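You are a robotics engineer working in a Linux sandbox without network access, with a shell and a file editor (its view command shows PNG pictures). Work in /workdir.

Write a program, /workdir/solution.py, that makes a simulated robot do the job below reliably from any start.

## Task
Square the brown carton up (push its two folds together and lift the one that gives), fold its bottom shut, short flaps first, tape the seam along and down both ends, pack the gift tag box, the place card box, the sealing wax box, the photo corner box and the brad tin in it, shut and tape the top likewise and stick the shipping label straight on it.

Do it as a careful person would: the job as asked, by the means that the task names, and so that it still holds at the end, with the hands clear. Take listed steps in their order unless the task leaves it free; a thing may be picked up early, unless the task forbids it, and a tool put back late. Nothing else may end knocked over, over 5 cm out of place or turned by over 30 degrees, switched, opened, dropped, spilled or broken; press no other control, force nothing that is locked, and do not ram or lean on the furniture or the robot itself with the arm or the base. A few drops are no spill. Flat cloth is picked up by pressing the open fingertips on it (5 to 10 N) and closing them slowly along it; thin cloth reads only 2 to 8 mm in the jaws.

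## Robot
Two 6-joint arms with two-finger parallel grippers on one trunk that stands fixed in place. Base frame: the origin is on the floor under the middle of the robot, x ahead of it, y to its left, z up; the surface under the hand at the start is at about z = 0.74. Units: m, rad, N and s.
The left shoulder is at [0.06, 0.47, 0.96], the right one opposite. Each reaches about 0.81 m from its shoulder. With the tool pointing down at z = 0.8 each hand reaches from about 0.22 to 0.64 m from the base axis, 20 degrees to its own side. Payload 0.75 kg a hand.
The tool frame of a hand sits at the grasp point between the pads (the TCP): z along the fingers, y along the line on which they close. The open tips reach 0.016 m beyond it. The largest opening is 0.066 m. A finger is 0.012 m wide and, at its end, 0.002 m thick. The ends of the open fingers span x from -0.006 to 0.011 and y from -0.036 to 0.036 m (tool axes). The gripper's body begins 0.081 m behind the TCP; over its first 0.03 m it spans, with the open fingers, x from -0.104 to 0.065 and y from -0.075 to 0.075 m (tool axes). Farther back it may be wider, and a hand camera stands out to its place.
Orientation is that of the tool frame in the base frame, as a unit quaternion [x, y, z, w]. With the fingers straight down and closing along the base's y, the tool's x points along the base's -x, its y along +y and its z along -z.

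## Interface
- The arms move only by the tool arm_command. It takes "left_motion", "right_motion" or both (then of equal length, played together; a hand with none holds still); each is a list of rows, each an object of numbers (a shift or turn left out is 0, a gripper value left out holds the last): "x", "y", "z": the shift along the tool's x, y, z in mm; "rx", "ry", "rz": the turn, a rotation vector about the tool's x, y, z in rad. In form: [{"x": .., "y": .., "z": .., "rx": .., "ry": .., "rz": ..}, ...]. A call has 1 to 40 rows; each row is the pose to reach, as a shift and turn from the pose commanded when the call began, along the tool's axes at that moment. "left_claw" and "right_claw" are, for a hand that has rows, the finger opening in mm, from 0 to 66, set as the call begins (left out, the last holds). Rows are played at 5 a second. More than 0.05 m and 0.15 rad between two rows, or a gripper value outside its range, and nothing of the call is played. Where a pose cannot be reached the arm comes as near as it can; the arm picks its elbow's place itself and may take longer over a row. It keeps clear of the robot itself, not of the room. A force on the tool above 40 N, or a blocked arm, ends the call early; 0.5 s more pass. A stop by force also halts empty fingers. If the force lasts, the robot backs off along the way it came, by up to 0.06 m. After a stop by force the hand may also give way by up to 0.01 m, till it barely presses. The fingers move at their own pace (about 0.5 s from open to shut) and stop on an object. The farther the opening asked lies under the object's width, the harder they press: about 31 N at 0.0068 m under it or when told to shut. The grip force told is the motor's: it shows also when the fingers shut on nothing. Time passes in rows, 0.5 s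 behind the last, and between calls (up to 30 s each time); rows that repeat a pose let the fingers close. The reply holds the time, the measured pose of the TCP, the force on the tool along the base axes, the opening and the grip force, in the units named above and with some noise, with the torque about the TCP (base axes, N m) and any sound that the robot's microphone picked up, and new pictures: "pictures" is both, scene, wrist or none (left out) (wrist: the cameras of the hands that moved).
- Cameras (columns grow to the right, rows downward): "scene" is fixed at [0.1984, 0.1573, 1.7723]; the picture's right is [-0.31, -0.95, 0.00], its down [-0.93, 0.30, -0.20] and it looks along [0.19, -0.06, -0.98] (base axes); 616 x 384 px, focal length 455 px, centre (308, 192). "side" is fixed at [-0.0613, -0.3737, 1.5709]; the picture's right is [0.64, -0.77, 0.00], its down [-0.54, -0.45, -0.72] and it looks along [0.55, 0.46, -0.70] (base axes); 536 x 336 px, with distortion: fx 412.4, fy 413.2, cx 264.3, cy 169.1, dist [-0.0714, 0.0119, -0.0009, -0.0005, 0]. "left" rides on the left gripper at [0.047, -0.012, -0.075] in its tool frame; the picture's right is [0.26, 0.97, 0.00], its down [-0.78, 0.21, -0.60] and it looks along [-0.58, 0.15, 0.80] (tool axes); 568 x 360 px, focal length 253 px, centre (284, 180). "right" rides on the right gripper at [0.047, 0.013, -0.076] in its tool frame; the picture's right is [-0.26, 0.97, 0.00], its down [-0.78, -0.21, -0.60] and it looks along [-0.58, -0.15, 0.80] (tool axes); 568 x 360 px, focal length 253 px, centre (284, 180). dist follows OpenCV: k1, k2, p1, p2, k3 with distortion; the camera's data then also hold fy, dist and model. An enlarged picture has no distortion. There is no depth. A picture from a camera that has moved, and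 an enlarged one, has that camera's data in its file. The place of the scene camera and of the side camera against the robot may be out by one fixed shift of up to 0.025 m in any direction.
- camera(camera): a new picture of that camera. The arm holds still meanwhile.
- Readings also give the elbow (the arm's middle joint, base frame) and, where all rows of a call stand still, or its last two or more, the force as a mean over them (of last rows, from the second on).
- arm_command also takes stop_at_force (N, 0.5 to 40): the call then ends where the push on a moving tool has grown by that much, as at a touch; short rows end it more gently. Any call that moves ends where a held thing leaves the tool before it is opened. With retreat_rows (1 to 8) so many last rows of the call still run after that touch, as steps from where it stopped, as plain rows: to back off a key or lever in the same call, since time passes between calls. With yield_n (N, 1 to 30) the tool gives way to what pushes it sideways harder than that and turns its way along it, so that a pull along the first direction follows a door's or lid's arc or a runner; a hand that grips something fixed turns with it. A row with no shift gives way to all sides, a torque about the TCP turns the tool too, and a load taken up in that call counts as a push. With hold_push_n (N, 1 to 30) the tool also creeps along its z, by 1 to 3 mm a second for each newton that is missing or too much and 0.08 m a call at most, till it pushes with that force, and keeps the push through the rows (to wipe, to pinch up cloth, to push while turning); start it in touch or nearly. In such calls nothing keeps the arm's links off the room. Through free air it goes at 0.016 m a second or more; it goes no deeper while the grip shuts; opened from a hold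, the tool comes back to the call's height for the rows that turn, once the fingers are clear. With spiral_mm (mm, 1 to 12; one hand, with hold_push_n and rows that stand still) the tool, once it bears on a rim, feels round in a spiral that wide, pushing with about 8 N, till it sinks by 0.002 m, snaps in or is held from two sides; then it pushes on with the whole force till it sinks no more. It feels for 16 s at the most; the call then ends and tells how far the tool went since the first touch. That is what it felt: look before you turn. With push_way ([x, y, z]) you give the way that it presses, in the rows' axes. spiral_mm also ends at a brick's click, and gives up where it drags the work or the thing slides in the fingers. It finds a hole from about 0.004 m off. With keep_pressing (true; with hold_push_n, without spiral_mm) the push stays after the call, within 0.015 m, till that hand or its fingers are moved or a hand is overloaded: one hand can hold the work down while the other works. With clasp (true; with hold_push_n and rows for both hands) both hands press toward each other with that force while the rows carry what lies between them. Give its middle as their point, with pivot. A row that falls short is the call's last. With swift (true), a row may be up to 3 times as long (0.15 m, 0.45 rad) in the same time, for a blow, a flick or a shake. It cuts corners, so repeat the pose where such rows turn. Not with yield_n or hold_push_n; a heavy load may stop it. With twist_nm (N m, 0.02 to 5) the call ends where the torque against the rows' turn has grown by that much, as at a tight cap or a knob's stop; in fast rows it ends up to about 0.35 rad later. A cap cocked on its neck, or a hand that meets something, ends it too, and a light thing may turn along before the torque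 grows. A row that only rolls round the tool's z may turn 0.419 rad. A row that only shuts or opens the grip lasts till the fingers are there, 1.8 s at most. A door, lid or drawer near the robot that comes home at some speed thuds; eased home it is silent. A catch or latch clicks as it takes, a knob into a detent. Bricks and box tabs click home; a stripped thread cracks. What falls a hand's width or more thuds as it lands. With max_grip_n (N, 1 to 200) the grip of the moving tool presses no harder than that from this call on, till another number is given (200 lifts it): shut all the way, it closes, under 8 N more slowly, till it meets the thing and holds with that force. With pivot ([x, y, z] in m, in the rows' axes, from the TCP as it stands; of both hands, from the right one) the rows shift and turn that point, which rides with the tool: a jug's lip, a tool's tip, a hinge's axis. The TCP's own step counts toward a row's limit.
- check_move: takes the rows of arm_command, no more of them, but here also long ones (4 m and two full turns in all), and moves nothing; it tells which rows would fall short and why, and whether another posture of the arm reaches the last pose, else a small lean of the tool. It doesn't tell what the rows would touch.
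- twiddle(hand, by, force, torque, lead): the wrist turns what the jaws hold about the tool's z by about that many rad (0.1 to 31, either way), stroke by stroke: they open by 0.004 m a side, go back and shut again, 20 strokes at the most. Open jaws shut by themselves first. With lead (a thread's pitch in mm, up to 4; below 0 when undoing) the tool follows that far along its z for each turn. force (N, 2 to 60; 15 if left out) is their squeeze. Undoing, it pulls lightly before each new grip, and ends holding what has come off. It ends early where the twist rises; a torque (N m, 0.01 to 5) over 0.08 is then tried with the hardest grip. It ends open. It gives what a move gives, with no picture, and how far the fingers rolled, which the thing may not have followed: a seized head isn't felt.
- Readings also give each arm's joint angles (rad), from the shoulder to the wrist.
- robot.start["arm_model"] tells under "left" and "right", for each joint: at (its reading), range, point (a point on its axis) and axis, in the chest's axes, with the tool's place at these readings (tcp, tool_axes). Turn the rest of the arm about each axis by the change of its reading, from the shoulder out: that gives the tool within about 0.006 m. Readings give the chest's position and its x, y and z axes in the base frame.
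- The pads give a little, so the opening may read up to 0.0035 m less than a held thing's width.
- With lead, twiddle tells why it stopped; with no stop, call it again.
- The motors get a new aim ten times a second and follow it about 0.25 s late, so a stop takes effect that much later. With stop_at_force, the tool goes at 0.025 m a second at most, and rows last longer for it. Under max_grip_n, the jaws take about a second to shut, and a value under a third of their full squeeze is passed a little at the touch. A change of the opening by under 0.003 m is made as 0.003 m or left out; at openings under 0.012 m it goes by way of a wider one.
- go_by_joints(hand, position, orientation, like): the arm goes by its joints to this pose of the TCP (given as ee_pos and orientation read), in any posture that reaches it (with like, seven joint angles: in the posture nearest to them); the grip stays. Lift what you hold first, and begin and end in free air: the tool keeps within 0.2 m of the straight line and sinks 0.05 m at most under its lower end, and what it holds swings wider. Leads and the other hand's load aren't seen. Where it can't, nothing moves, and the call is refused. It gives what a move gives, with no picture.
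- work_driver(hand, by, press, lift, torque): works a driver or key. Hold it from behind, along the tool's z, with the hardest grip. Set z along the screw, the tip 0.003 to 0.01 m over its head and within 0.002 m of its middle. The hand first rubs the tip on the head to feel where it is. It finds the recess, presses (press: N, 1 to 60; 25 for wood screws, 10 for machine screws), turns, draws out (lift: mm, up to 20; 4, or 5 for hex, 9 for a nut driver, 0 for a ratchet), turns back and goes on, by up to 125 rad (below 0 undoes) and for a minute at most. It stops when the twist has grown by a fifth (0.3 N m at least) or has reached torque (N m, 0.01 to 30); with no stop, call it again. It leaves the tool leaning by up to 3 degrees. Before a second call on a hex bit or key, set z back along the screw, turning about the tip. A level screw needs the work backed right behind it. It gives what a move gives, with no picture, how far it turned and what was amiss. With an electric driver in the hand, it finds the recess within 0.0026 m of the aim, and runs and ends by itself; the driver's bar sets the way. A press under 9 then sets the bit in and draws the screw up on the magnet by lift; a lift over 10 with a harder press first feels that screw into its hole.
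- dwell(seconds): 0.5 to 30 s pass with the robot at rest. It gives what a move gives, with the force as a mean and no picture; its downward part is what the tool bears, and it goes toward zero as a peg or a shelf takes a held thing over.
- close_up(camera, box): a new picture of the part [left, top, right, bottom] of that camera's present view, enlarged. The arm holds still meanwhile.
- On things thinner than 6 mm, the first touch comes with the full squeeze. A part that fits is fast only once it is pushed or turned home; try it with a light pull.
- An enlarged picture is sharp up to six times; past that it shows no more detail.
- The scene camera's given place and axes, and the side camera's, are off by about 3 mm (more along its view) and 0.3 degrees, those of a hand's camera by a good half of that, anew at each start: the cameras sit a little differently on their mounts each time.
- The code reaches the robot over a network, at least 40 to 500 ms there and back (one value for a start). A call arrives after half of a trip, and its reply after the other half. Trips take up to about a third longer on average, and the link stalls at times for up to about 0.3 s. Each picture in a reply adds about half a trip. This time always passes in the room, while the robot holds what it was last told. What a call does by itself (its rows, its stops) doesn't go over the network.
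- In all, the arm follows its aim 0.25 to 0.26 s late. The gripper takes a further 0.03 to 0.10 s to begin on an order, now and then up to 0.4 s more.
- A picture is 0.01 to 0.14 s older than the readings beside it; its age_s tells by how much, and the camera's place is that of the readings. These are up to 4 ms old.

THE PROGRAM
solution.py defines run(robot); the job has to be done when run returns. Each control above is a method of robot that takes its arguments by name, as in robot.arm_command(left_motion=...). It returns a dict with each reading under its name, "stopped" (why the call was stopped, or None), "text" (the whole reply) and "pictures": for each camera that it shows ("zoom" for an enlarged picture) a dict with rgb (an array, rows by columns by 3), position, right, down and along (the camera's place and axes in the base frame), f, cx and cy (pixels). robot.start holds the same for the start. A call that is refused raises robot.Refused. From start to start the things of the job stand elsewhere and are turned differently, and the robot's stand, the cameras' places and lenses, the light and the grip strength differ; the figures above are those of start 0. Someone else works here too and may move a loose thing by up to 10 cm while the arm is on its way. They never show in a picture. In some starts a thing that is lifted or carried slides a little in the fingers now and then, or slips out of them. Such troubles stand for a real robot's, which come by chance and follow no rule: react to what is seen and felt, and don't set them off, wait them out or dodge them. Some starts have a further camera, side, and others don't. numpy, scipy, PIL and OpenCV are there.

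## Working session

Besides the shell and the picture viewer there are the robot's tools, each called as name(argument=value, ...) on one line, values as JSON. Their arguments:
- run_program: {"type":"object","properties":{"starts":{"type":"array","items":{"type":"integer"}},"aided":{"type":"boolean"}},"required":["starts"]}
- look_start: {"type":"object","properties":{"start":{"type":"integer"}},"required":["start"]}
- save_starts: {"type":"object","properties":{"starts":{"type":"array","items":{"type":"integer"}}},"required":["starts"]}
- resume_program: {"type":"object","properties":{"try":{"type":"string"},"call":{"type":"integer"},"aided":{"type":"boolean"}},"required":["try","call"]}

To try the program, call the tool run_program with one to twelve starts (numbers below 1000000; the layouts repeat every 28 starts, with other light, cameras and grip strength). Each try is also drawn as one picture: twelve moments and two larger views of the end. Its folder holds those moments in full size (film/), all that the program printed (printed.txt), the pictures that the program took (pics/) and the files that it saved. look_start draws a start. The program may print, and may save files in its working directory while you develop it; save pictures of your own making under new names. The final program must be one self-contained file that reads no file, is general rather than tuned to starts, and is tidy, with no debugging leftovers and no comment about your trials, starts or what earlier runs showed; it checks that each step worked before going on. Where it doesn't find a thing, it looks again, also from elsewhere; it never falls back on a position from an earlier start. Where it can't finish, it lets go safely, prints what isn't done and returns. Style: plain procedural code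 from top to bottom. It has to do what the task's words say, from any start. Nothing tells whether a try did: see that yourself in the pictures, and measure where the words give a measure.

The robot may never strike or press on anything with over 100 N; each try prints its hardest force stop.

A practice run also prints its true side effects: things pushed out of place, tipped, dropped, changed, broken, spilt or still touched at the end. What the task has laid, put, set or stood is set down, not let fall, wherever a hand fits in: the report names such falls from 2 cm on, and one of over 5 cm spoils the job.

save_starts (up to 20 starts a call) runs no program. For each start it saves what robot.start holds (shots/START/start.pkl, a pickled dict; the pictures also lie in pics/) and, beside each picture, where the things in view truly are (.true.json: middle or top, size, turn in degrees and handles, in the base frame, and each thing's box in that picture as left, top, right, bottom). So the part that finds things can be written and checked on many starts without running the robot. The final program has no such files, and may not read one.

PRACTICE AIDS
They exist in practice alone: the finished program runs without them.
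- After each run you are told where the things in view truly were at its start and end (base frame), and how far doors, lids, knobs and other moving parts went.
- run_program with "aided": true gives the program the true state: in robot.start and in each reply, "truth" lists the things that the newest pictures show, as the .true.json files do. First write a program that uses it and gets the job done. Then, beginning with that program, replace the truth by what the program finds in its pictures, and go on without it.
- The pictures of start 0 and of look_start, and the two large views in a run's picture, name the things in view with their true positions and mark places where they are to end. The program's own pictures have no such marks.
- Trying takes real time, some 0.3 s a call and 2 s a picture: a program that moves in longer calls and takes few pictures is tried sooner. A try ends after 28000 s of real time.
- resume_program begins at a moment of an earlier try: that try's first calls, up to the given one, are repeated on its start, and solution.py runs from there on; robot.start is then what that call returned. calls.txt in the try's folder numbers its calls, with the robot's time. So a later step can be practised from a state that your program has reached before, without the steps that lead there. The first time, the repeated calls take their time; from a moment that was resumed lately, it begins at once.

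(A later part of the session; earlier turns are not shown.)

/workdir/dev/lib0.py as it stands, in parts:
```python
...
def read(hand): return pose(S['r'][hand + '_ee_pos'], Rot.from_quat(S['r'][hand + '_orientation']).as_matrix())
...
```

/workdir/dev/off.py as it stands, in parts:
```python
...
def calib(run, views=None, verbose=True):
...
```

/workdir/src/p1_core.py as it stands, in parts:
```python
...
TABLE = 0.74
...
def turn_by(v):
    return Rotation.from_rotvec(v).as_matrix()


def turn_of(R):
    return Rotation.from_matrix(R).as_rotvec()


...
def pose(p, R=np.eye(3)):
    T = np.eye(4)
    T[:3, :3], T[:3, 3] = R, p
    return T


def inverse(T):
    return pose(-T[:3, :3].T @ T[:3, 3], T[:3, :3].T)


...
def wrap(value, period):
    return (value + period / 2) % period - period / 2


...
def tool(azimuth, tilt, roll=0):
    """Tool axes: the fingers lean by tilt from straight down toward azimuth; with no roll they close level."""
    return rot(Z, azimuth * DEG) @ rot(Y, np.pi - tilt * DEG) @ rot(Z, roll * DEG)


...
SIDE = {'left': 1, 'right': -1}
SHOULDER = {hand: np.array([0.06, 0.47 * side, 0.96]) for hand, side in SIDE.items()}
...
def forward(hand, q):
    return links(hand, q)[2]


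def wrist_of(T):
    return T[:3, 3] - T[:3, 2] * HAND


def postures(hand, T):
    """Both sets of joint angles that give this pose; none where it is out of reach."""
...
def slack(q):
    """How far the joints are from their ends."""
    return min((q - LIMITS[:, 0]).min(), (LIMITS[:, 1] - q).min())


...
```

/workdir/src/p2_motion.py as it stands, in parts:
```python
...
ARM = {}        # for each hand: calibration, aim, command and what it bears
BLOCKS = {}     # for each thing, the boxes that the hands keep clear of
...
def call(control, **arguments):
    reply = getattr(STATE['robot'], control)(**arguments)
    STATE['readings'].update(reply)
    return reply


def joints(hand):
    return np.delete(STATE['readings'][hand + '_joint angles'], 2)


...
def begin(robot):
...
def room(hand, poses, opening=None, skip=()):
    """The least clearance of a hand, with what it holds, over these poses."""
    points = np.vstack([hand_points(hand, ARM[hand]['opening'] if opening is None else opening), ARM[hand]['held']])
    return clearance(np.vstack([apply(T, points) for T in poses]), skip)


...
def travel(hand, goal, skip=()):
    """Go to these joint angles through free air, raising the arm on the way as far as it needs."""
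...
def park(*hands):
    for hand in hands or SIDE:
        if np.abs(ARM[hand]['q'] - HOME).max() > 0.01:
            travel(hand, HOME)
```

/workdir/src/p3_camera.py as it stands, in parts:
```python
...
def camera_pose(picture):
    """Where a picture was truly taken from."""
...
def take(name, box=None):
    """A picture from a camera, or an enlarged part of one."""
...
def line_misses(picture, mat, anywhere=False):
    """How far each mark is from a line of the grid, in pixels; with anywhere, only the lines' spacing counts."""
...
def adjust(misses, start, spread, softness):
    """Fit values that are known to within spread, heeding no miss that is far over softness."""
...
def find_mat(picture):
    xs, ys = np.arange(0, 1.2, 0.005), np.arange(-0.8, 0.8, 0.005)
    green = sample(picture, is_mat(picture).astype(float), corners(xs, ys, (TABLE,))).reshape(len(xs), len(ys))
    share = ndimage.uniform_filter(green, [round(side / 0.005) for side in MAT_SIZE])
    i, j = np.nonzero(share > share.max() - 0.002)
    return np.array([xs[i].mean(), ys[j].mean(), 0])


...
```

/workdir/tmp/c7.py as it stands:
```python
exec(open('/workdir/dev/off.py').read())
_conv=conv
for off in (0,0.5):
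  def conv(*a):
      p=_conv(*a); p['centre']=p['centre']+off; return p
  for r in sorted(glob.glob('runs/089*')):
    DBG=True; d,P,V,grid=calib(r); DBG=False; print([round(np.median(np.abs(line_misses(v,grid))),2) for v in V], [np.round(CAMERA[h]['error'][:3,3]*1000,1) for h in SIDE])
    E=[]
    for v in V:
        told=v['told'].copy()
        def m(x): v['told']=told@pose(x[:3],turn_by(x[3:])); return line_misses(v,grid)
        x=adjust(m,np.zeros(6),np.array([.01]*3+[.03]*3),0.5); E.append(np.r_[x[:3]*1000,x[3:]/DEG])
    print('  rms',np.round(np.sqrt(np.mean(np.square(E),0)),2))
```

```bash
cd /workdir && cat tmp/t2.py dev/grid.py; cat tmp/c6.py; ls runs | tail -20
```

```text
import sys; sys.path.insert(0,'/workdir/dev')
from grid import *
def grav(h,q):
    def U(q):
        T=fk(h,q); A=rot(Z,-SIDE[h]*q[0]); e=0.3058*np.sin(1.3748-q[1]); w=e+0.3*np.sin(np.pi/2-q[1]-q[2])
        return 9.8*(0.8*e*0.65+1.0*(e+w)/2+1.0*(w+0.09*T[2,2]-0.01*T[2,0]))
    return -np.array([(U(q+1e-4*v)-U(q-1e-4*v))/2e-4 for v in np.eye(6)])
for run in ('005_start5','005_start13'):
    out=[o for o in pickle.load(open(f'tmp/{run}.fit','rb'))]
    out=[o for o in out if o[5]>0.42 and np.degrees(o[6][:3]).max()<0.2]
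    G=[grav(o[0],o[1]) for o in out]
    for mode in (0,1,2):
        def res(x):
            R=[]
            for (h,q,T,Tt,p,inl,sd,cmd),g in zip(out,G):
                j=0 if h=='right' else 6
                dq=x[j:j+6]+(np.array([0,x[15],x[16],x[17],x[17],0])*g if mode else 0)
                M=fk(h,q+dq)
                if mode==2: M=M@pose(x[18+j:21+j],rot(x[21+j:24+j],1))
                d=(Tt-M)[:3,3]-x[12:15]; d[:2]=(d[:2]+0.025)%0.05-0.025
                R.append(np.r_[d*1000,np.degrees(rotvec(Tt[:3,:3]@M[:3,:3].T))*4])
            return np.r_[np.ravel(R),x[18:]*200,x[15:18]]
        r=least_squares(res,np.zeros(30),loss='cauchy',f_scale=1.5,x_scale=0.01); x=r.x
        R=res(x)[:-15].reshape(-1,6)
        print(run,mode,len(out),'dq R',np.round(np.degrees(x[:6]),1),'L',np.round(np.degrees(x[6:12]),1),'org',np.round(x[12:15]*1000,1),'k deg/Nm',np.round(np.degrees(x[15:18]),2))
        if mode==2: print('  mount',np.round(x[18:]*1000,1))
        print('  med abs',np.round(np.median(np.abs(R),0)/[1,1,1,4,4,4],2),'p90',np.round(np.percentile(np.abs(R),90,0)/[1,1,1,4,4,4],2))
    if run=='005_start5':
      for o,rr in zip(out,R): print('    ',o[0][0],np.round(o[1],1),np.round(rr/[1,1,1,4,4,4],1),'read-cmd',np.round(np.degrees(o[1]-ik(o[0],o[7])),1))
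from vis import *
from scipy.optimize import least_squares, minimize
from scipy import ndimage as ndi
TABLE=0.7405
def mat_mask(pic):
    c=cv2.GaussianBlur(pic['rgb'].astype(np.float32),(0,0),1.5)
    m=(c[...,1]>c[...,0]*1.12)&(c[...,1]>c[...,2]*1.1)&(c[...,1]>25)
    m=ndi.binary_closing(m,iterations=2); return ndi.binary_erosion(m,iterations=3)
def ridge(pic,s=1.0):
    g=np.log(pic['rgb'].astype(np.float32).sum(2)+10)
    gx=ndi.gaussian_filter(g,s,order=(0,1)); gy=ndi.gaussian_filter(g,s,order=(1,0))
    xx=ndi.gaussian_filter(g,s,order=(0,2)); yy=ndi.gaussian_filter(g,s,order=(2,0)); xy=ndi.gaussian_filter(g,s,order=(1,1))
    lam=(xx+yy)/2-np.sqrt((xx-yy)**2/4+xy**2); a=0.5*np.arctan2(2*xy,xx-yy)+np.pi/2
    nx,ny=np.cos(a),np.sin(a); t=-(gx*nx+gy*ny)/np.minimum(lam,-1e-6)
    m=mat_mask(pic)&(np.abs(t)<0.6)&(lam<-0.004)
    v,u=np.nonzero(m); w=-lam[m]
    return np.c_[u+t[m]*nx[m],v+t[m]*ny[m]],np.c_[-ny[m],nx[m]],w
def campose(pic): return pose(pic['position'],frame(pic['along'],pic['right']))
def with_pose(pic,C): return dict(pic,position=C[:3,3],right=C[:3,0],down=C[:3,1],along=C[:3,2])
def fit_grid(pic,yaw,org=None,span=7,off=0.0):
    u,t,w=ridge(pic)
    if len(w)<200: return None
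    u=u+off
    keep=w>np.percentile(w,60); u,t,w=u[keep],t[keep],w[keep]
    C0=pose([0,0,-TABLE],rot(Z,-yaw))@campose(pic)
    d=np.c_[(u-[pic['cx'],pic['cy']])/pic['f'],np.ones(len(u))]; dt=np.c_[t/pic['f'],np.zeros(len(u))]
    def hit(R,p,d):
        D=d@R.T; return p[:2]-D[:,:2]*p[2]/np.minimum(D[:,2:],-0.05)
    P=hit(C0[:3,:3],C0[:3,3],d); e=hit(C0[:3,:3],C0[:3,3],d+dt)-P; e/=np.linalg.norm(e,axis=1)[:,None]
    k=(np.abs(e[:,0])>np.abs(e[:,1])).astype(int); ok=np.abs(e).max(1)>0.95
    d,k,w=d[ok],k[ok],w[ok]; i=np.arange(len(k)); w=np.minimum(w,np.percentile(w,80))
    def ph(x):
        R=rot(x[:3],1)@C0[:3,:3]; p=C0[:3,3]+[0,0,x[3]]
        z=w*np.exp(2j*np.pi*hit(R,p,d)[i,k]/0.05); return np.array([z[k==0].sum(),z[k==1].sum()])/w.sum()
    rng=np.random.default_rng(0); s=np.radians(span)
    c=rng.uniform(-1,1,(600,4))*[s,s,s,0.025]; sc=[np.abs(ph(x)).sum() for x in c]
    best=min((minimize(lambda x:-np.abs(ph(x*[1,1,1,.3])).sum(),c[j]/[1,1,1,.3],method='Nelder-Mead',options=dict(xatol=1e-3,fatol=1e-3,initial_simplex=c[j]/[1,1,1,.3]+np.r_[np.zeros((1,4)),np.eye(4)*0.02])) for j in np.argsort(sc)[-4:]),key=lambda r:r.fun)
    x=best.x*[1,1,1,.3]; a=np.angle(ph(x))/2/np.pi*0.05
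    x=np.r_[x[:3],-a,x[3]]
    def res(x):
        R=rot(x[:3],1)@C0[:3,:3]; p=C0[:3,3]+x[3:]; P=hit(R,p,d); r=(P[i,k]+0.025)%0.05-0.025
        return r/np.sqrt(((P-p[:2])**2).sum(1)+p[2]**2)*pic['f']
    r=least_squares(res,x,loss='cauchy',f_scale=0.5,x_scale=[1,1,1,.3,.3,.3]); x=r.x
    inl=np.abs(res(x))<1
    cov=np.linalg.pinv(r.jac.T@r.jac)*0.25*10
    if org is not None: x[3:5]=(x[3:5]+org+0.025)%0.05-0.025
    C=pose(C0[:3,3]+x[3:],rot(x[:3],1)@C0[:3,:3])
    return inv(pose([0,0,-TABLE],rot(Z,-yaw)))@C, x, inl.mean(), inl.sum(), np.sqrt(np.diag(cov))
import sys; sys.path.insert(0,'/workdir/dev')
from vis import *
d=pickle.load(open(sys.argv[1]+'/data.pkl','rb')); print(d['matc'],[(n,t.get('centre')) for n,t in d['truth'].items() if 'carton' not in n and 'box' not in n],[d[k]['rgb'].shape for k in ('mat','gun','tray')])
ims=[cv2.resize(p['rgb'],(380,240),interpolation=cv2.INTER_AREA) for p in [d[k] for k in ('scene','mat','gun','tray')]+[v[2] for v in d['views']]]
save(np.vstack([np.hstack(ims[k:k+4]) for k in range(0,16,4)]))
072_start5
073_start5
074_start5
075_start5
076_start5
077_start5
078_start5
079_start5
080_start5
081_start5
082_start5
083_start5
084_start5
085_start5
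086_start5
087_start5
088_start19
088_start8
089_start19
089_start8
```

```bash
cd /workdir && time python3 tmp/c7.py
```

```text
[ 1.53  0.34 -0.   -2.98  1.52  0.78] [ 1.26  0.31  0.12 -6.25 -1.05 -0.22] [ 0.5875 -0.0875 -0.9069] [[-0.0, 21.0], [-2.0, 21.0], [-1.0, 20.0], [1.0, 18.0], [0.0, 20.0], [-1.0, 23.0], [20.0, 14.0], [18.0, 21.0], [16.0, 14.0], [22.0, 21.0], [19.0, 15.0], [24.0, 15.0]]
runs/089_start19 L [ 0.36  0.03  0.39 -2.8   1.41  1.04] R [ 2.93  0.35 -0.02 -6.35 -1.14  0.02] grid [47.1 45.5] 0.67 scene [-5. -7. -4.] 0.67 min [0.49 0.53 0.58] t5
[np.float64(0.2), np.float64(0.29), np.float64(0.37), np.float64(0.4), np.float64(0.79), np.float64(0.2), np.float64(0.24), np.float64(0.93), np.float64(0.3), np.float64(0.4), np.float64(0.26), np.float64(1.08)] [array([ 2.5, -0.3, -1.9]), array([-1.8, -1.8,  1. ])]
  rms [2.69 1.86 0.61 0.24 0.39 0.12]
[ 0.48  0.09 -0.16 -1.73 -1.77 -0.89] [-0.31 -0.46 -0.    3.04  0.06 -0.91] [0.525  0.095  0.5018] [[-17.0, -1.0], [-17.0, -4.0], [-16.0, 1.0], [-16.0, -1.0], [-17.0, 2.0], [-15.0, -4.0], [20.0, 5.0], [20.0, 4.0], [20.0, -1.0], [23.0, 1.0], [22.0, -1.0], [-24.0, -2.0]]
runs/089_start8 L [ 1.1   0.53 -0.65 -1.89 -1.76 -1.04] R [-1.42  0.03 -0.28  3.06 -0.12 -1.15] grid [ 6.4 37.6] -0.36 scene [15.  8. -7.] 0.74 min [0.49 0.56 0.6 ] t5
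[np.float64(0.34), np.float64(0.23), np.float64(0.55), np.float64(0.42), np.float64(0.56), np.float64(1.01), np.float64(0.21), np.float64(0.27), np.float64(0.59), np.float64(0.36), np.float64(0.66), np.float64(0.22)] [array([ 0.1, -0.1, -0.8]), array([-1.2, -1.5, -3.3])]
  rms [1.51 1.85 1.07 0.32 0.26 0.07]
[ 1.5   0.34  0.01 -2.94  1.48  0.78] [ 1.23  0.33  0.13 -6.26 -1.07 -0.23] [ 0.59   -0.0862 -0.9031] [[-2.0, 20.0], [-5.0, 20.0], [-3.0, 19.0], [-2.0, 16.0], [-1.0, 20.0], [-3.0, 21.0], [17.0, 13.0], [16.0, 19.0], [14.0, 13.0], [19.0, 19.0], [17.0, 14.0], [21.0, 14.0]]
runs/089_start19 L [ 0.38  0.02  0.4  -2.79  1.4   1.06] R [ 2.93  0.35  0.01 -6.35 -1.15  0.  ] grid [47.  45.3] 0.69 scene [-6. -7. -4.] 0.67 min [0.5  0.54 0.55] t5
[np.float64(0.23), np.float64(0.34), np.float64(0.33), np.float64(0.36), np.float64(0.84), np.float64(0.21), np.float64(0.28), np.float64(0.86), np.float64(0.34), np.float64(0.41), np.float64(0.28), np.float64(0.96)] [array([ 3.1, -0. , -1.9]), array([-1.4, -1.6,  0.9])]
  rms [2.75 1.86 0.65 0.24 0.4  0.11]
[ 0.48  0.15 -0.24 -1.71 -1.79 -0.85] [-0.25 -0.4  -0.08  3.01 -0.   -0.9 ] [0.5256 0.0956 0.5114] [[-17.0, -1.0], [-18.0, -5.0], [-17.0, -0.0], [-16.0, -3.0], [-17.0, 1.0], [-15.0, -5.0], [19.0, 5.0], [20.0, 4.0], [19.0, -0.0], [22.0, 1.0], [21.0, -1.0], [24.0, -1.0]]
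runs/089_start8 L [ 1.09  0.5  -0.62 -1.86 -1.76 -1.02] R [-1.41  0.04 -0.28  3.05 -0.12 -1.17] grid [ 6.3 37.6] -0.35 scene [15.  8. -7.] 0.74 min [0.56 0.56 0.6 ] t4
[np.float64(0.42), np.float64(0.22), np.float64(0.66), np.float64(0.43), np.float64(0.58), np.float64(0.83), np.float64(0.24), np.float64(0.25), np.float64(0.56), np.float64(0.37), np.float64(0.6), np.float64(0.25)] [array([ 0.4,  0.2, -0.7]), array([-0.8, -1.3, -3.4])]
  rms [1.48 1.92 1.01 0.31 0.27 0.07]
real	0m19.215s
user	0m29.056s
sys	0m0.540s
```

```bash
cd /workdir && python3 tmp/t2.py 2>&1 | grep -v '^     ' | head -30; cat dev/vis.py
```

```text
005_start5 0 28 dq R [ 0.9 -0.2  0.4 -2.1  1.  -2.6] L [-0.4  0.3 -0.3  0.8  2.7  1.1] org [-2.3  2.2 -0.5] k deg/Nm [0. 0. 0.]
  med abs [0.55 0.6  0.44 0.08 0.12 0.05] p90 [1.25 1.35 0.83 0.25 0.26 0.16]
005_start5 1 28 dq R [ 0.9 -0.4  0.8 -2.2  1.  -2.5] L [-0.4  0.1  0.   0.8  2.7  1.1] org [-2.   2.4 -0.9] k deg/Nm [ 0.02 -0.07  0.08]
  med abs [0.51 0.57 0.52 0.07 0.12 0.04] p90 [1.16 1.38 0.84 0.27 0.28 0.14]
005_start5 2 28 dq R [ 0.9 -0.3  0.3 -2.2  1.1 -2.5] L [-0.4  0.3 -0.4  0.8  2.9  1. ] org [-2.8  2.  -1.4] k deg/Nm [0.01 0.   0.07]
  mount [-1.3  0.4 -0.   1.3 -2.6 -0.  -0.6  0.6 -0.7 -2.5 -1.1 -0. ]
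  med abs [0.25 0.23 0.32 0.07 0.05 0.04] p90 [0.84 0.81 0.82 0.18 0.17 0.16]
005_start13 0 30 dq R [ 0.6  0.2 -0.4 -2.  -0.3 -2.1] L [-0.1  0.2 -0.7  0.9  0.2  3.4] org [-11.8   1.3  -3.4] k deg/Nm [0. 0. 0.]
  med abs [0.71 0.56 0.51 0.06 0.07 0.05] p90 [2.4  1.13 1.29 0.14 0.18 0.21]
005_start13 1 30 dq R [ 0.6  0.3 -1.1 -2.  -0.3 -2.1] L [-0.1  0.2 -1.4  0.9  0.2  3.4] org [-11.7   1.3  -3.1] k deg/Nm [-0.01  0.17 -0.03]
  med abs [0.69 0.59 0.44 0.06 0.07 0.05] p90 [2.36 1.19 1.15 0.15 0.17 0.17]
005_start13 2 30 dq R [ 0.6  0.1 -0.4 -2.  -0.3 -2.1] L [-0.1  0.2 -0.8  0.8  0.   3.4] org [-11.4   1.8  -2. ] k deg/Nm [0.   0.06 0.06]
  mount [ 0.3 -0.7  1.1 -0.4 -0.8 -0.   0.7 -1.9  1.   1.6 -0.7 -0. ]
  med abs [0.14 0.27 0.21 0.07 0.06 0.04] p90 [0.68 0.69 0.67 0.14 0.14 0.13]
import sys; sys.path.insert(0,'/workdir/dev')
from lib0 import *
from PIL import Image
def load(f):
    f=f[:-4] if f.endswith('.png') else f
    p=json.load(open(f+'.json')); p={k:(np.array(v) if isinstance(v,list) else v) for k,v in p.items()}
    p['rgb']=np.array(Image.open(f+'.png').convert('RGB')); return p
def ray(pic,u):
    u=np.asarray(u,float)
    return pic['along']+(u[...,:1]-pic['cx'])/pic['f']*pic['right']+(u[...,1:]-pic['cy'])/pic['f']*pic['down']
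def onplane(pic,u,z):
    d=ray(pic,u); return pic['position']+d*((z-pic['position'][2])/d[...,2:])
def rect(pic,z,x0,x1,y0,y1,res=0.001,grid=0.05):
    xs=np.arange(x1,x0,-res); ys=np.arange(y1,y0,-res)
    P=np.stack(np.broadcast_arrays(xs[:,None],ys[None,:],z),-1)
    u=project(pic,P).astype(np.float32)
    im=cv2.remap(pic['rgb'],u[...,0],u[...,1],cv2.INTER_CUBIC)
    if grid:
        for x in np.arange(np.ceil(x0/grid)*grid,x1,grid):
            r=int(round((x1-x)/res)); im[r:r+1,::4]=(255,255,0); cv2.putText(im,f'{x:.2f}',(0,r),0,0.35,(255,255,0))
        for y in np.arange(np.ceil(y0/grid)*grid,y1,grid):
            c=int(round((y1-y)/res)); im[::4,c:c+1]=(255,255,0); cv2.putText(im,f'{y:.2f}',(c,10),0,0.35,(255,255,0))
    return im
def save(im,f='/workdir/tmp/a.png'): Image.fromarray(im).save(f)
```

```bash
cd /workdir && cat > tmp/c8.py <<'E'
exec(open('/workdir/dev/off.py').read())
for r in sorted(glob.glob('runs/089*')):
    d,P,V,grid=calib(r)
    grid=grid.copy(); 
    out=[]
    for v in V:
        told=v['told'].copy()
        def m(x): v['told']=told@pose(x[:3],turn_by(x[3:])); return line_misses(v,grid)
        x=np.zeros(6)
        for s in (2,1,0.5): x=adjust(m,x,np.array([.02]*3+[.05]*3),s)
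        e=np.abs(m(x)); C=camera_pose(v); v['told']=told
        print(v['camera'][0],np.round(v['joints'],2),len(e),'med %.2f in %.2f'%(np.median(e),np.mean(e<1)),np.round(x[:3]*1000,1),np.round(x[3:]/DEG,2))
        out.append((v,C))
    # LSQ
    def res(x,show=False):
        R=[]
        G=pose([x[24],x[25],x[26]])@pose([grid[0],grid[1],0],rot(Z,x[27]))@pose([-grid[0],-grid[1],0])
        for v,C in out:
            j=0 if v['camera']=='left' else 12; q=v['joints']; h=v['camera']
            M=forward(h,q+x[j:j+6])@inverse(forward(h,q))@v['told']@pose(x[j+6:j+9],turn_by(x[j+9:j+12]))
            T=G@C; dd=(T-M)[:3,3]; dd[:2]=wrap(dd[:2],0.05)
            R.append(np.r_[dd*1000,turn_of(T[:3,:3]@M[:3,:3].T)/DEG*4])
        if show: print(np.round(np.array(R)/[1,1,1,4,4,4],2))
        return np.r_[np.ravel(R),x[6:9]*300,x[9:12]*100,x[18:21]*300,x[21:24]*100]
    x=np.zeros(28); x[:6]=ARM['left']['offset']; x[12:18]=ARM['right']['offset']
    s=least_squares(res,x,loss='cauchy',f_scale=1.5,x_scale=0.01); x=s.x
    res(x,True); print(np.round(x[:6]/DEG,2),np.round(x[12:18]/DEG,2),np.round(x[6:9]*1000,1),np.round(x[18:21]*1000,1),np.round(x[24:27]*1000,1),grid[2]+x[27]/DEG)
E
python3 tmp/c8.py
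```

```text
runs/089_start19 L [ 0.36  0.03  0.39 -2.8   1.41  1.04] R [ 2.93  0.35 -0.02 -6.35 -1.14  0.02] grid [47.1 45.5] 0.67 scene [-5. -7. -4.] 0.67 min [0.49 0.53 0.58] t5
l [0.2 0.3 2.1 2.  0.8 1.4] 342 med 0.12 in 0.87 [0.9 1.8 0.8] [ 0.18 -0.23  0.21]
l [ 0.6   0.2   1.6   0.    1.45 -0.5 ] 385 med 0.11 in 0.89 [-4.3  1.   0.6] [0.11 0.64 0.07]
l [ 1.2   0.6   1.4  -0.79  1.3  -1.2 ] 479 med 0.09 in 0.78 [-0.9  2.9 -0.4] [ 0.32  0.01 -0.13]
l [1.   0.3  1.45 0.4  1.4  0.9 ] 334 med 0.09 in 0.81 [-3.  -1.8  0.2] [-0.25  0.47  0.13]
l [ 1.2  0.7  1.3  2.  -0.9  1.3] 503 med 0.09 in 0.82 [1.5 2.3 0.8] [ 0.34 -0.22  0.17]
l [ 0.2  0.4  1.9 -1.9 -0.9 -2.3] 472 med 0.15 in 0.64 [ 0.3 -0.2  0.1] [-0.01 -0.04 -0.02]
r [0.2 0.3 2.1 2.  0.8 1.4] 464 med 0.18 in 0.72 [-1.7  0.6 -0.3] [ 0.02  0.28 -0.07]
r [ 0.6   0.2   1.6   0.    1.45 -0.5 ] 442 med 0.14 in 0.68 [ 4.9  2.7 -0.6] [ 0.23 -0.75 -0.04]
r [ 1.2   0.6   1.4  -0.8   1.29 -1.2 ] 396 med 0.12 in 0.71 [-0.8  2.5 -0.1] [0.27 0.13 0.17]
r [1.   0.3  1.45 0.4  1.4  0.9 ] 380 med 0.19 in 0.82 [ 5.  -1.6  0.2] [-0.29 -0.63 -0.05]
r [ 1.2   0.7   1.3   2.   -0.9   1.31] 473 med 0.11 in 0.76 [-2.   0.4  0.3] [ 0.06  0.32 -0.05]
r [ 0.2   0.4   1.9  -1.9  -0.91 -2.3 ] 460 med 0.25 in 0.53 [-0.5 -2.2 -1.4] [-0.43 -0.03  0.07]
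[[-0.57  0.4  -0.44  0.08 -0.17  0.06]
 [-0.76 -1.31 -0.97  0.02 -0.23  0.13]
 [ 0.77 -0.13  1.01 -0.03  0.14  0.16]
 [ 0.55  0.66 -0.03  0.24 -0.03 -0.06]
 [-0.27 -0.46 -0.59  0.11 -0.06 -0.06]
 [ 0.28 -1.18  1.05 -0.1  -0.03  0.1 ]
 [-0.25 -0.17  0.64 -0.13 -0.13 -0.06]
 [-0.85  2.12 -0.01 -0.12 -0.2  -0.1 ]
 [ 0.56  0.12 -0.02  0.02  0.12 -0.12]
 [ 0.6  -0.25 -0.55 -0.15  0.06  0.02]
 [-0.17 -0.05 -0.58 -0.06 -0.04 -0.02]
 [ 0.05  1.76  2.04 -0.08 -0.02 -0.  ]]
[ 0.09  1.26 -0.8  -3.1   1.43  1.01] [ 2.49  1.62 -1.15 -6.67 -1.08 -0.07] [ 1.1 -0.7  2.1] [-0.6 -2.6  3.5] [ 7.9 -0.9 -7.1] 0.6777244564685075
runs/089_start8 L [ 1.1   0.53 -0.65 -1.89 -1.76 -1.04] R [-1.42  0.03 -0.28  3.06 -0.12 -1.15] grid [ 6.4 37.6] -0.36 scene [15.  8. -7.] 0.74 min [0.49 0.56 0.6 ] t5
l [0.2 0.3 2.1 2.  0.8 1.4] 413 med 0.23 in 0.64 [ 0.1  0.6 -0.5] [-0.01 -0.01  0.11]
l [ 0.6   0.2   1.61  0.    1.44 -0.5 ] 538 med 0.14 in 0.81 [ 1.3 -0.7 -0.4] [-0.06 -0.14 -0.01]
l [ 1.2  0.6  1.4 -0.8  1.3 -1.2] 396 med 0.25 in 0.62 [-0.2 -1.8 -1. ] [-0.42  0.07 -0.02]
l [1.   0.3  1.45 0.4  1.4  0.9 ] 459 med 0.25 in 0.81 [ 0.4  4.5 -1.1] [ 0.54 -0.08  0.02]
l [ 1.2   0.7   1.3   2.   -0.9   1.31] 416 med 0.20 in 0.70 [-2.  -1.5 -0.7] [-0.21  0.38 -0.01]
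l [ 0.2   0.4   1.9  -1.9  -0.91 -2.31] 428 med 0.21 in 0.57 [-0.   0.7 -1. ] [0.03 0.09 0.11]
r [0.2 0.3 2.1 2.  0.8 1.4] 471 med 0.18 in 0.79 [ 0.5 -0.8  0.1] [-0.08 -0.06  0.06]
r [ 0.6   0.2   1.6   0.    1.45 -0.5 ] 346 med 0.15 in 0.85 [-2.9 -0.4 -0.1] [-0.02  0.44  0.16]
r [ 1.2   0.6   1.4  -0.79  1.31 -1.2 ] 487 med 0.19 in 0.66 [-0.3 -2.7 -1.6] [-0.62  0.01  0.07]
r [1.   0.3  1.45 0.4  1.4  0.9 ] 458 med 0.29 in 0.84 [-4.4  5.9 -1.6] [0.79 0.68 0.15]
r [ 1.2   0.7   1.3   2.   -0.9   1.31] 521 med 0.17 in 0.72 [ 2.1 -1.5 -1.8] [-0.25 -0.52  0.05]
r [ 0.2   0.4   1.9  -1.9  -0.91 -2.3 ] 381 med 0.15 in 0.69 [0.7 1.1 0.5] [ 0.23 -0.11 -0.01]
[[ 0.15 -0.28  0.3   0.24 -0.01 -0.06]
 [-0.19  0.94 -0.37  0.1   0.08  0.01]
 [-0.41  0.02 -0.14 -0.08  0.12  0.01]
 [ 1.29 -1.33  1.07 -0.08  0.36 -0.01]
 [ 0.21 -0.22  0.1  -0.12  0.03 -0.  ]
 [-0.63  0.26 -0.27  0.12  0.06 -0.11]
 [ 0.58  0.03 -0.8  -0.24 -0.05  0.02]
 [-0.95 -0.43 -0.73 -0.13  0.08 -0.06]
 [-0.32  0.4   0.35  0.13  0.17  0.  ]
 [ 1.2  -0.12  0.81  0.51  0.28 -0.01]
 [ 0.3   0.87  0.84  0.15  0.07  0.04]
 [-0.65 -0.25 -1.88 -0.07  0.04  0.09]]
[ 1.39 -0.58  0.38 -1.62 -1.75 -1.09] [-1.17 -1.28  0.92  3.44 -0.12 -0.99] [ 0.2  1.3 -2.5] [-2.2  0.1 -4.3] [-6.7 -0.1  4.4] -0.5630548284395639
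```

```bash
cd /workdir && cat > tmp/collect2.py <<'E'
import sys, pickle; sys.path.insert(0, '/workdir/src')
exec(open('/workdir/src/p1_core.py').read() + open('/workdir/src/p2_motion.py').read() + open('/workdir/src/p3_camera.py').read())
def run(robot):
    begin(robot); BLOCKS['unknown'] = [((0.9, 0, 0), 0.8, 2, 0.82), ((0.95, 0, 0), 0.3, 0.4, 1.05)]
    park(); log = {}; rng = np.random.default_rng(1)
    whole = take('scene'); mat = find_mat(whole); log['views'] = []
    for hand in SIDE:
        p = take(hand); mount = inverse(forward(hand, joints(hand))) @ p['told']
        found = []
        while len(found) < 26:
            target = np.array([mat[0] + rng.uniform(-0.2, 0.15), mat[1] + SIDE[hand] * rng.uniform(0, 0.27), TABLE])
            R = tool(rng.uniform(-180, 180), rng.uniform(0, 50), rng.uniform(-180, 180))
            C = pose(target - R[:, 2] * rng.uniform(0.2, 0.33), R); T = C @ inverse(mount)
            for q in postures(hand, T)[rng.integers(2):][:1]:
                if slack(q) > 0.15 and abs(q[4]) > 0.3 and room(hand, [T]) > 0.03 and np.linalg.norm(wrist_of(T) - SHOULDER[hand]) < 0.57 and q[0] > -0.3 and abs(q[3]) < 2.4 and abs(q[5]) < 2.6: found.append(q)
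        q = ARM[hand]['q']
        while found:
            q = found.pop(int(np.argmin([np.abs(f - q).max() for f in found])))
            try: travel(hand, q)
            except Failed as e: print(e); continue
            r = call('camera', camera=hand)
            log['views'].append((hand, joints(hand), r['pictures'][hand], ARM[hand]['way'].copy()))
        park(hand)
    log['mat'] = mat
    pickle.dump(log, open('data.pkl', 'wb'))
E
./mk tmp/collect2.py
```

```text
(no output)
```

run_program(starts=[19,8])

```text
start 19: the program ran to its end; ended at 116 s after 118 calls; force stops 0; side effects: none; picture: runs/090_start19/film.png
truly, at the start (base frame, m): brown carton middle [0.495, -0.027, 0.742], turned -82.0 degrees; gift tag box middle [0.62, 0.29, 0.759], turned -93.0 degrees; brown carton inside top [0.453, -0.033, 0.818], turned -82.0 degrees; place card box middle [0.62, 0.2, 0.76], turned -87.0 degrees; sealing wax box middle [0.485, 0.29, 0.757], turned -87.0 degrees; photo corner box middle [0.51, 0.2, 0.758], turned -93.0 degrees; brad tin middle [0.43, 0.2, 0.756], turned -90.0 degrees; shipping label middle [0.486, -0.547, 0.815], turned -97.0 degrees; order tray middle [0.535, 0.245, 0.745], turned -90.0 degrees; brown carton back bottom flap middle [0.43, -0.187, 0.751], turned to 0.0 degrees (shut 90.0, open 0.0); brown carton left bottom flap middle [0.408, -0.004, 0.748], turned to 0.0 degrees (shut 90.0, open 0.0); brown carton front bottom flap middle [0.409, -0.039, 0.742], turned to 0.0 degrees (shut 90.0, open 0.0); brown carton left wall middle [0.49, 0.008, 0.748], turned to 2.0 degrees (shut 90.0, open 0.0); brown carton back wall middle [0.516, -0.175, 0.751], turned to 178.0 degrees (shut 90.0, open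 0.0); brown carton left top flap middle [0.571, 0.02, 0.748], turned to 0.0 degrees (shut 90.0, open 0.0); brown carton front top flap middle [0.58, -0.015, 0.742], turned to 0.0 degrees (shut 90.0, open 0.0)
truly, at the end (base frame, m): brown carton middle [0.495, -0.027, 0.742], turned -82.0 degrees; gift tag box middle [0.62, 0.29, 0.759], turned -93.0 degrees; brown carton inside top [0.453, -0.033, 0.818], turned -82.0 degrees; place card box middle [0.62, 0.2, 0.76], turned -87.0 degrees; sealing wax box middle [0.485, 0.29, 0.757], turned -87.0 degrees; photo corner box middle [0.51, 0.2, 0.758], turned -93.0 degrees; brad tin middle [0.43, 0.2, 0.756], turned -90.0 degrees; shipping label middle [0.486, -0.547, 0.815], turned -97.0 degrees; label feeder middle [0.512, -0.55, 0.777], turned -97.0 degrees
truly, parts that move: brown carton back bottom flap turns from 90 (shut) to 0 (open) degrees: 0 at the start, 0 to 0 on the way, 0 at the end; brown carton left bottom flap turns from 90 (shut) to 0 (open) degrees: 0 at the start, 0 to 0 on the way, 0 at the end; brown carton front bottom flap turns from 90 (shut) to 0 (open) degrees: 0 at the start, 0 to 0 on the way, 0 at the end; brown carton left wall turns from 90 (shut) to 0 (open) degrees: 2 at the start, 2 to 2 on the way, 2 at the end; brown carton back wall turns from 90 (shut) to 0 (open) degrees: 178 at the start, 178 to 178 on the way, 178 at the end; brown carton left top flap turns from 90 (shut) to 0 (open) degrees: 0 at the start, 0 to 0 on the way, 0 at the end; brown carton front top flap turns from 90 (shut) to 0 (open) degrees: 0 at the start, 0 to 0 on the way, 0 at the end; brown carton back top flap turns from 90 (shut) to 0 (open) degrees: 0 at the start, 0 to 0 on the way, 0 at the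 end

start 8: the program ran to its end; ended at 132 s after 128 calls; force stops 0; side effects: none; picture: runs/090_start8/film.png
truly, at the start (base frame, m): brown carton middle [0.48, 0.19, 0.742], turned -90.0 degrees; gift tag box middle [0.57, 0.49, 0.759], turned -93.0 degrees; brown carton inside top [0.438, 0.19, 0.818], turned -90.0 degrees; place card box middle [0.57, 0.4, 0.76], turned -87.0 degrees; sealing wax box middle [0.435, 0.49, 0.757], turned -87.0 degrees; photo corner box middle [0.46, 0.4, 0.758], turned -93.0 degrees; brad tin middle [0.38, 0.4, 0.756], turned -90.0 degrees; shipping label middle [0.464, -0.325, 0.815], turned -90.0 degrees; brown carton back bottom flap middle [0.394, 0.04, 0.751], turned to 0.0 degrees (shut 90.0, open 0.0); brown carton back wall middle [0.48, 0.04, 0.751], turned to 178.0 degrees (shut 90.0, open 0.0); brown carton front bottom flap middle [0.394, 0.19, 0.742], turned to 0.0 degrees (shut 90.0, open 0.0); order tray middle [0.485, 0.445, 0.745], turned -90.0 degrees; brown carton left bottom flap middle [0.398, 0.225, 0.748], turned to 0.0 degrees (shut 90.0, open 0.0); brown carton left wall middle [0.48, 0.225, 0.748], turned to 2.0 degrees (shut 90.0, open 0.0); brown carton back top flap middle [0.567, 0.04, 0.751], turned to 0.0 degrees (shut 90.0, open 0.0); blue tape gun middle [0.496, -0.164, 0.769], turned 0.0 degrees
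truly, at the end (base frame, m): brown carton middle [0.48, 0.19, 0.742], turned -90.0 degrees; gift tag box middle [0.57, 0.49, 0.759], turned -93.0 degrees; brown carton inside top [0.438, 0.19, 0.818], turned -90.0 degrees; place card box middle [0.57, 0.4, 0.76], turned -87.0 degrees; sealing wax box middle [0.435, 0.49, 0.757], turned -87.0 degrees; photo corner box middle [0.46, 0.4, 0.758], turned -93.0 degrees; brad tin middle [0.38, 0.4, 0.756], turned -90.0 degrees; shipping label middle [0.464, -0.325, 0.815], turned -90.0 degrees; order tray middle [0.485, 0.445, 0.745], turned -90.0 degrees
truly, parts that move: brown carton back bottom flap turns from 90 (shut) to 0 (open) degrees: 0 at the start, 0 to 0 on the way, 0 at the end; brown carton back wall turns from 90 (shut) to 0 (open) degrees: 178 at the start, 178 to 178 on the way, 178 at the end; brown carton front bottom flap turns from 90 (shut) to 0 (open) degrees: 0 at the start, 0 to 0 on the way, 0 at the end; brown carton left bottom flap turns from 90 (shut) to 0 (open) degrees: 0 at the start, 0 to 0 on the way, 0 at the end; brown carton left wall turns from 90 (shut) to 0 (open) degrees: 2 at the start, 2 to 2 on the way, 2 at the end; brown carton back top flap turns from 90 (shut) to 0 (open) degrees: 0 at the start, 0 to 0 on the way, 0 at the end; brown carton front top flap turns from 90 (shut) to 0 (open) degrees: 0 at the start, 0 to 0 on the way, 0 at the end; brown carton left top flap turns from 90 (shut) to 0 (open) degrees: 0 at the start, 0 to 0 on the way, 0 at the end
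```

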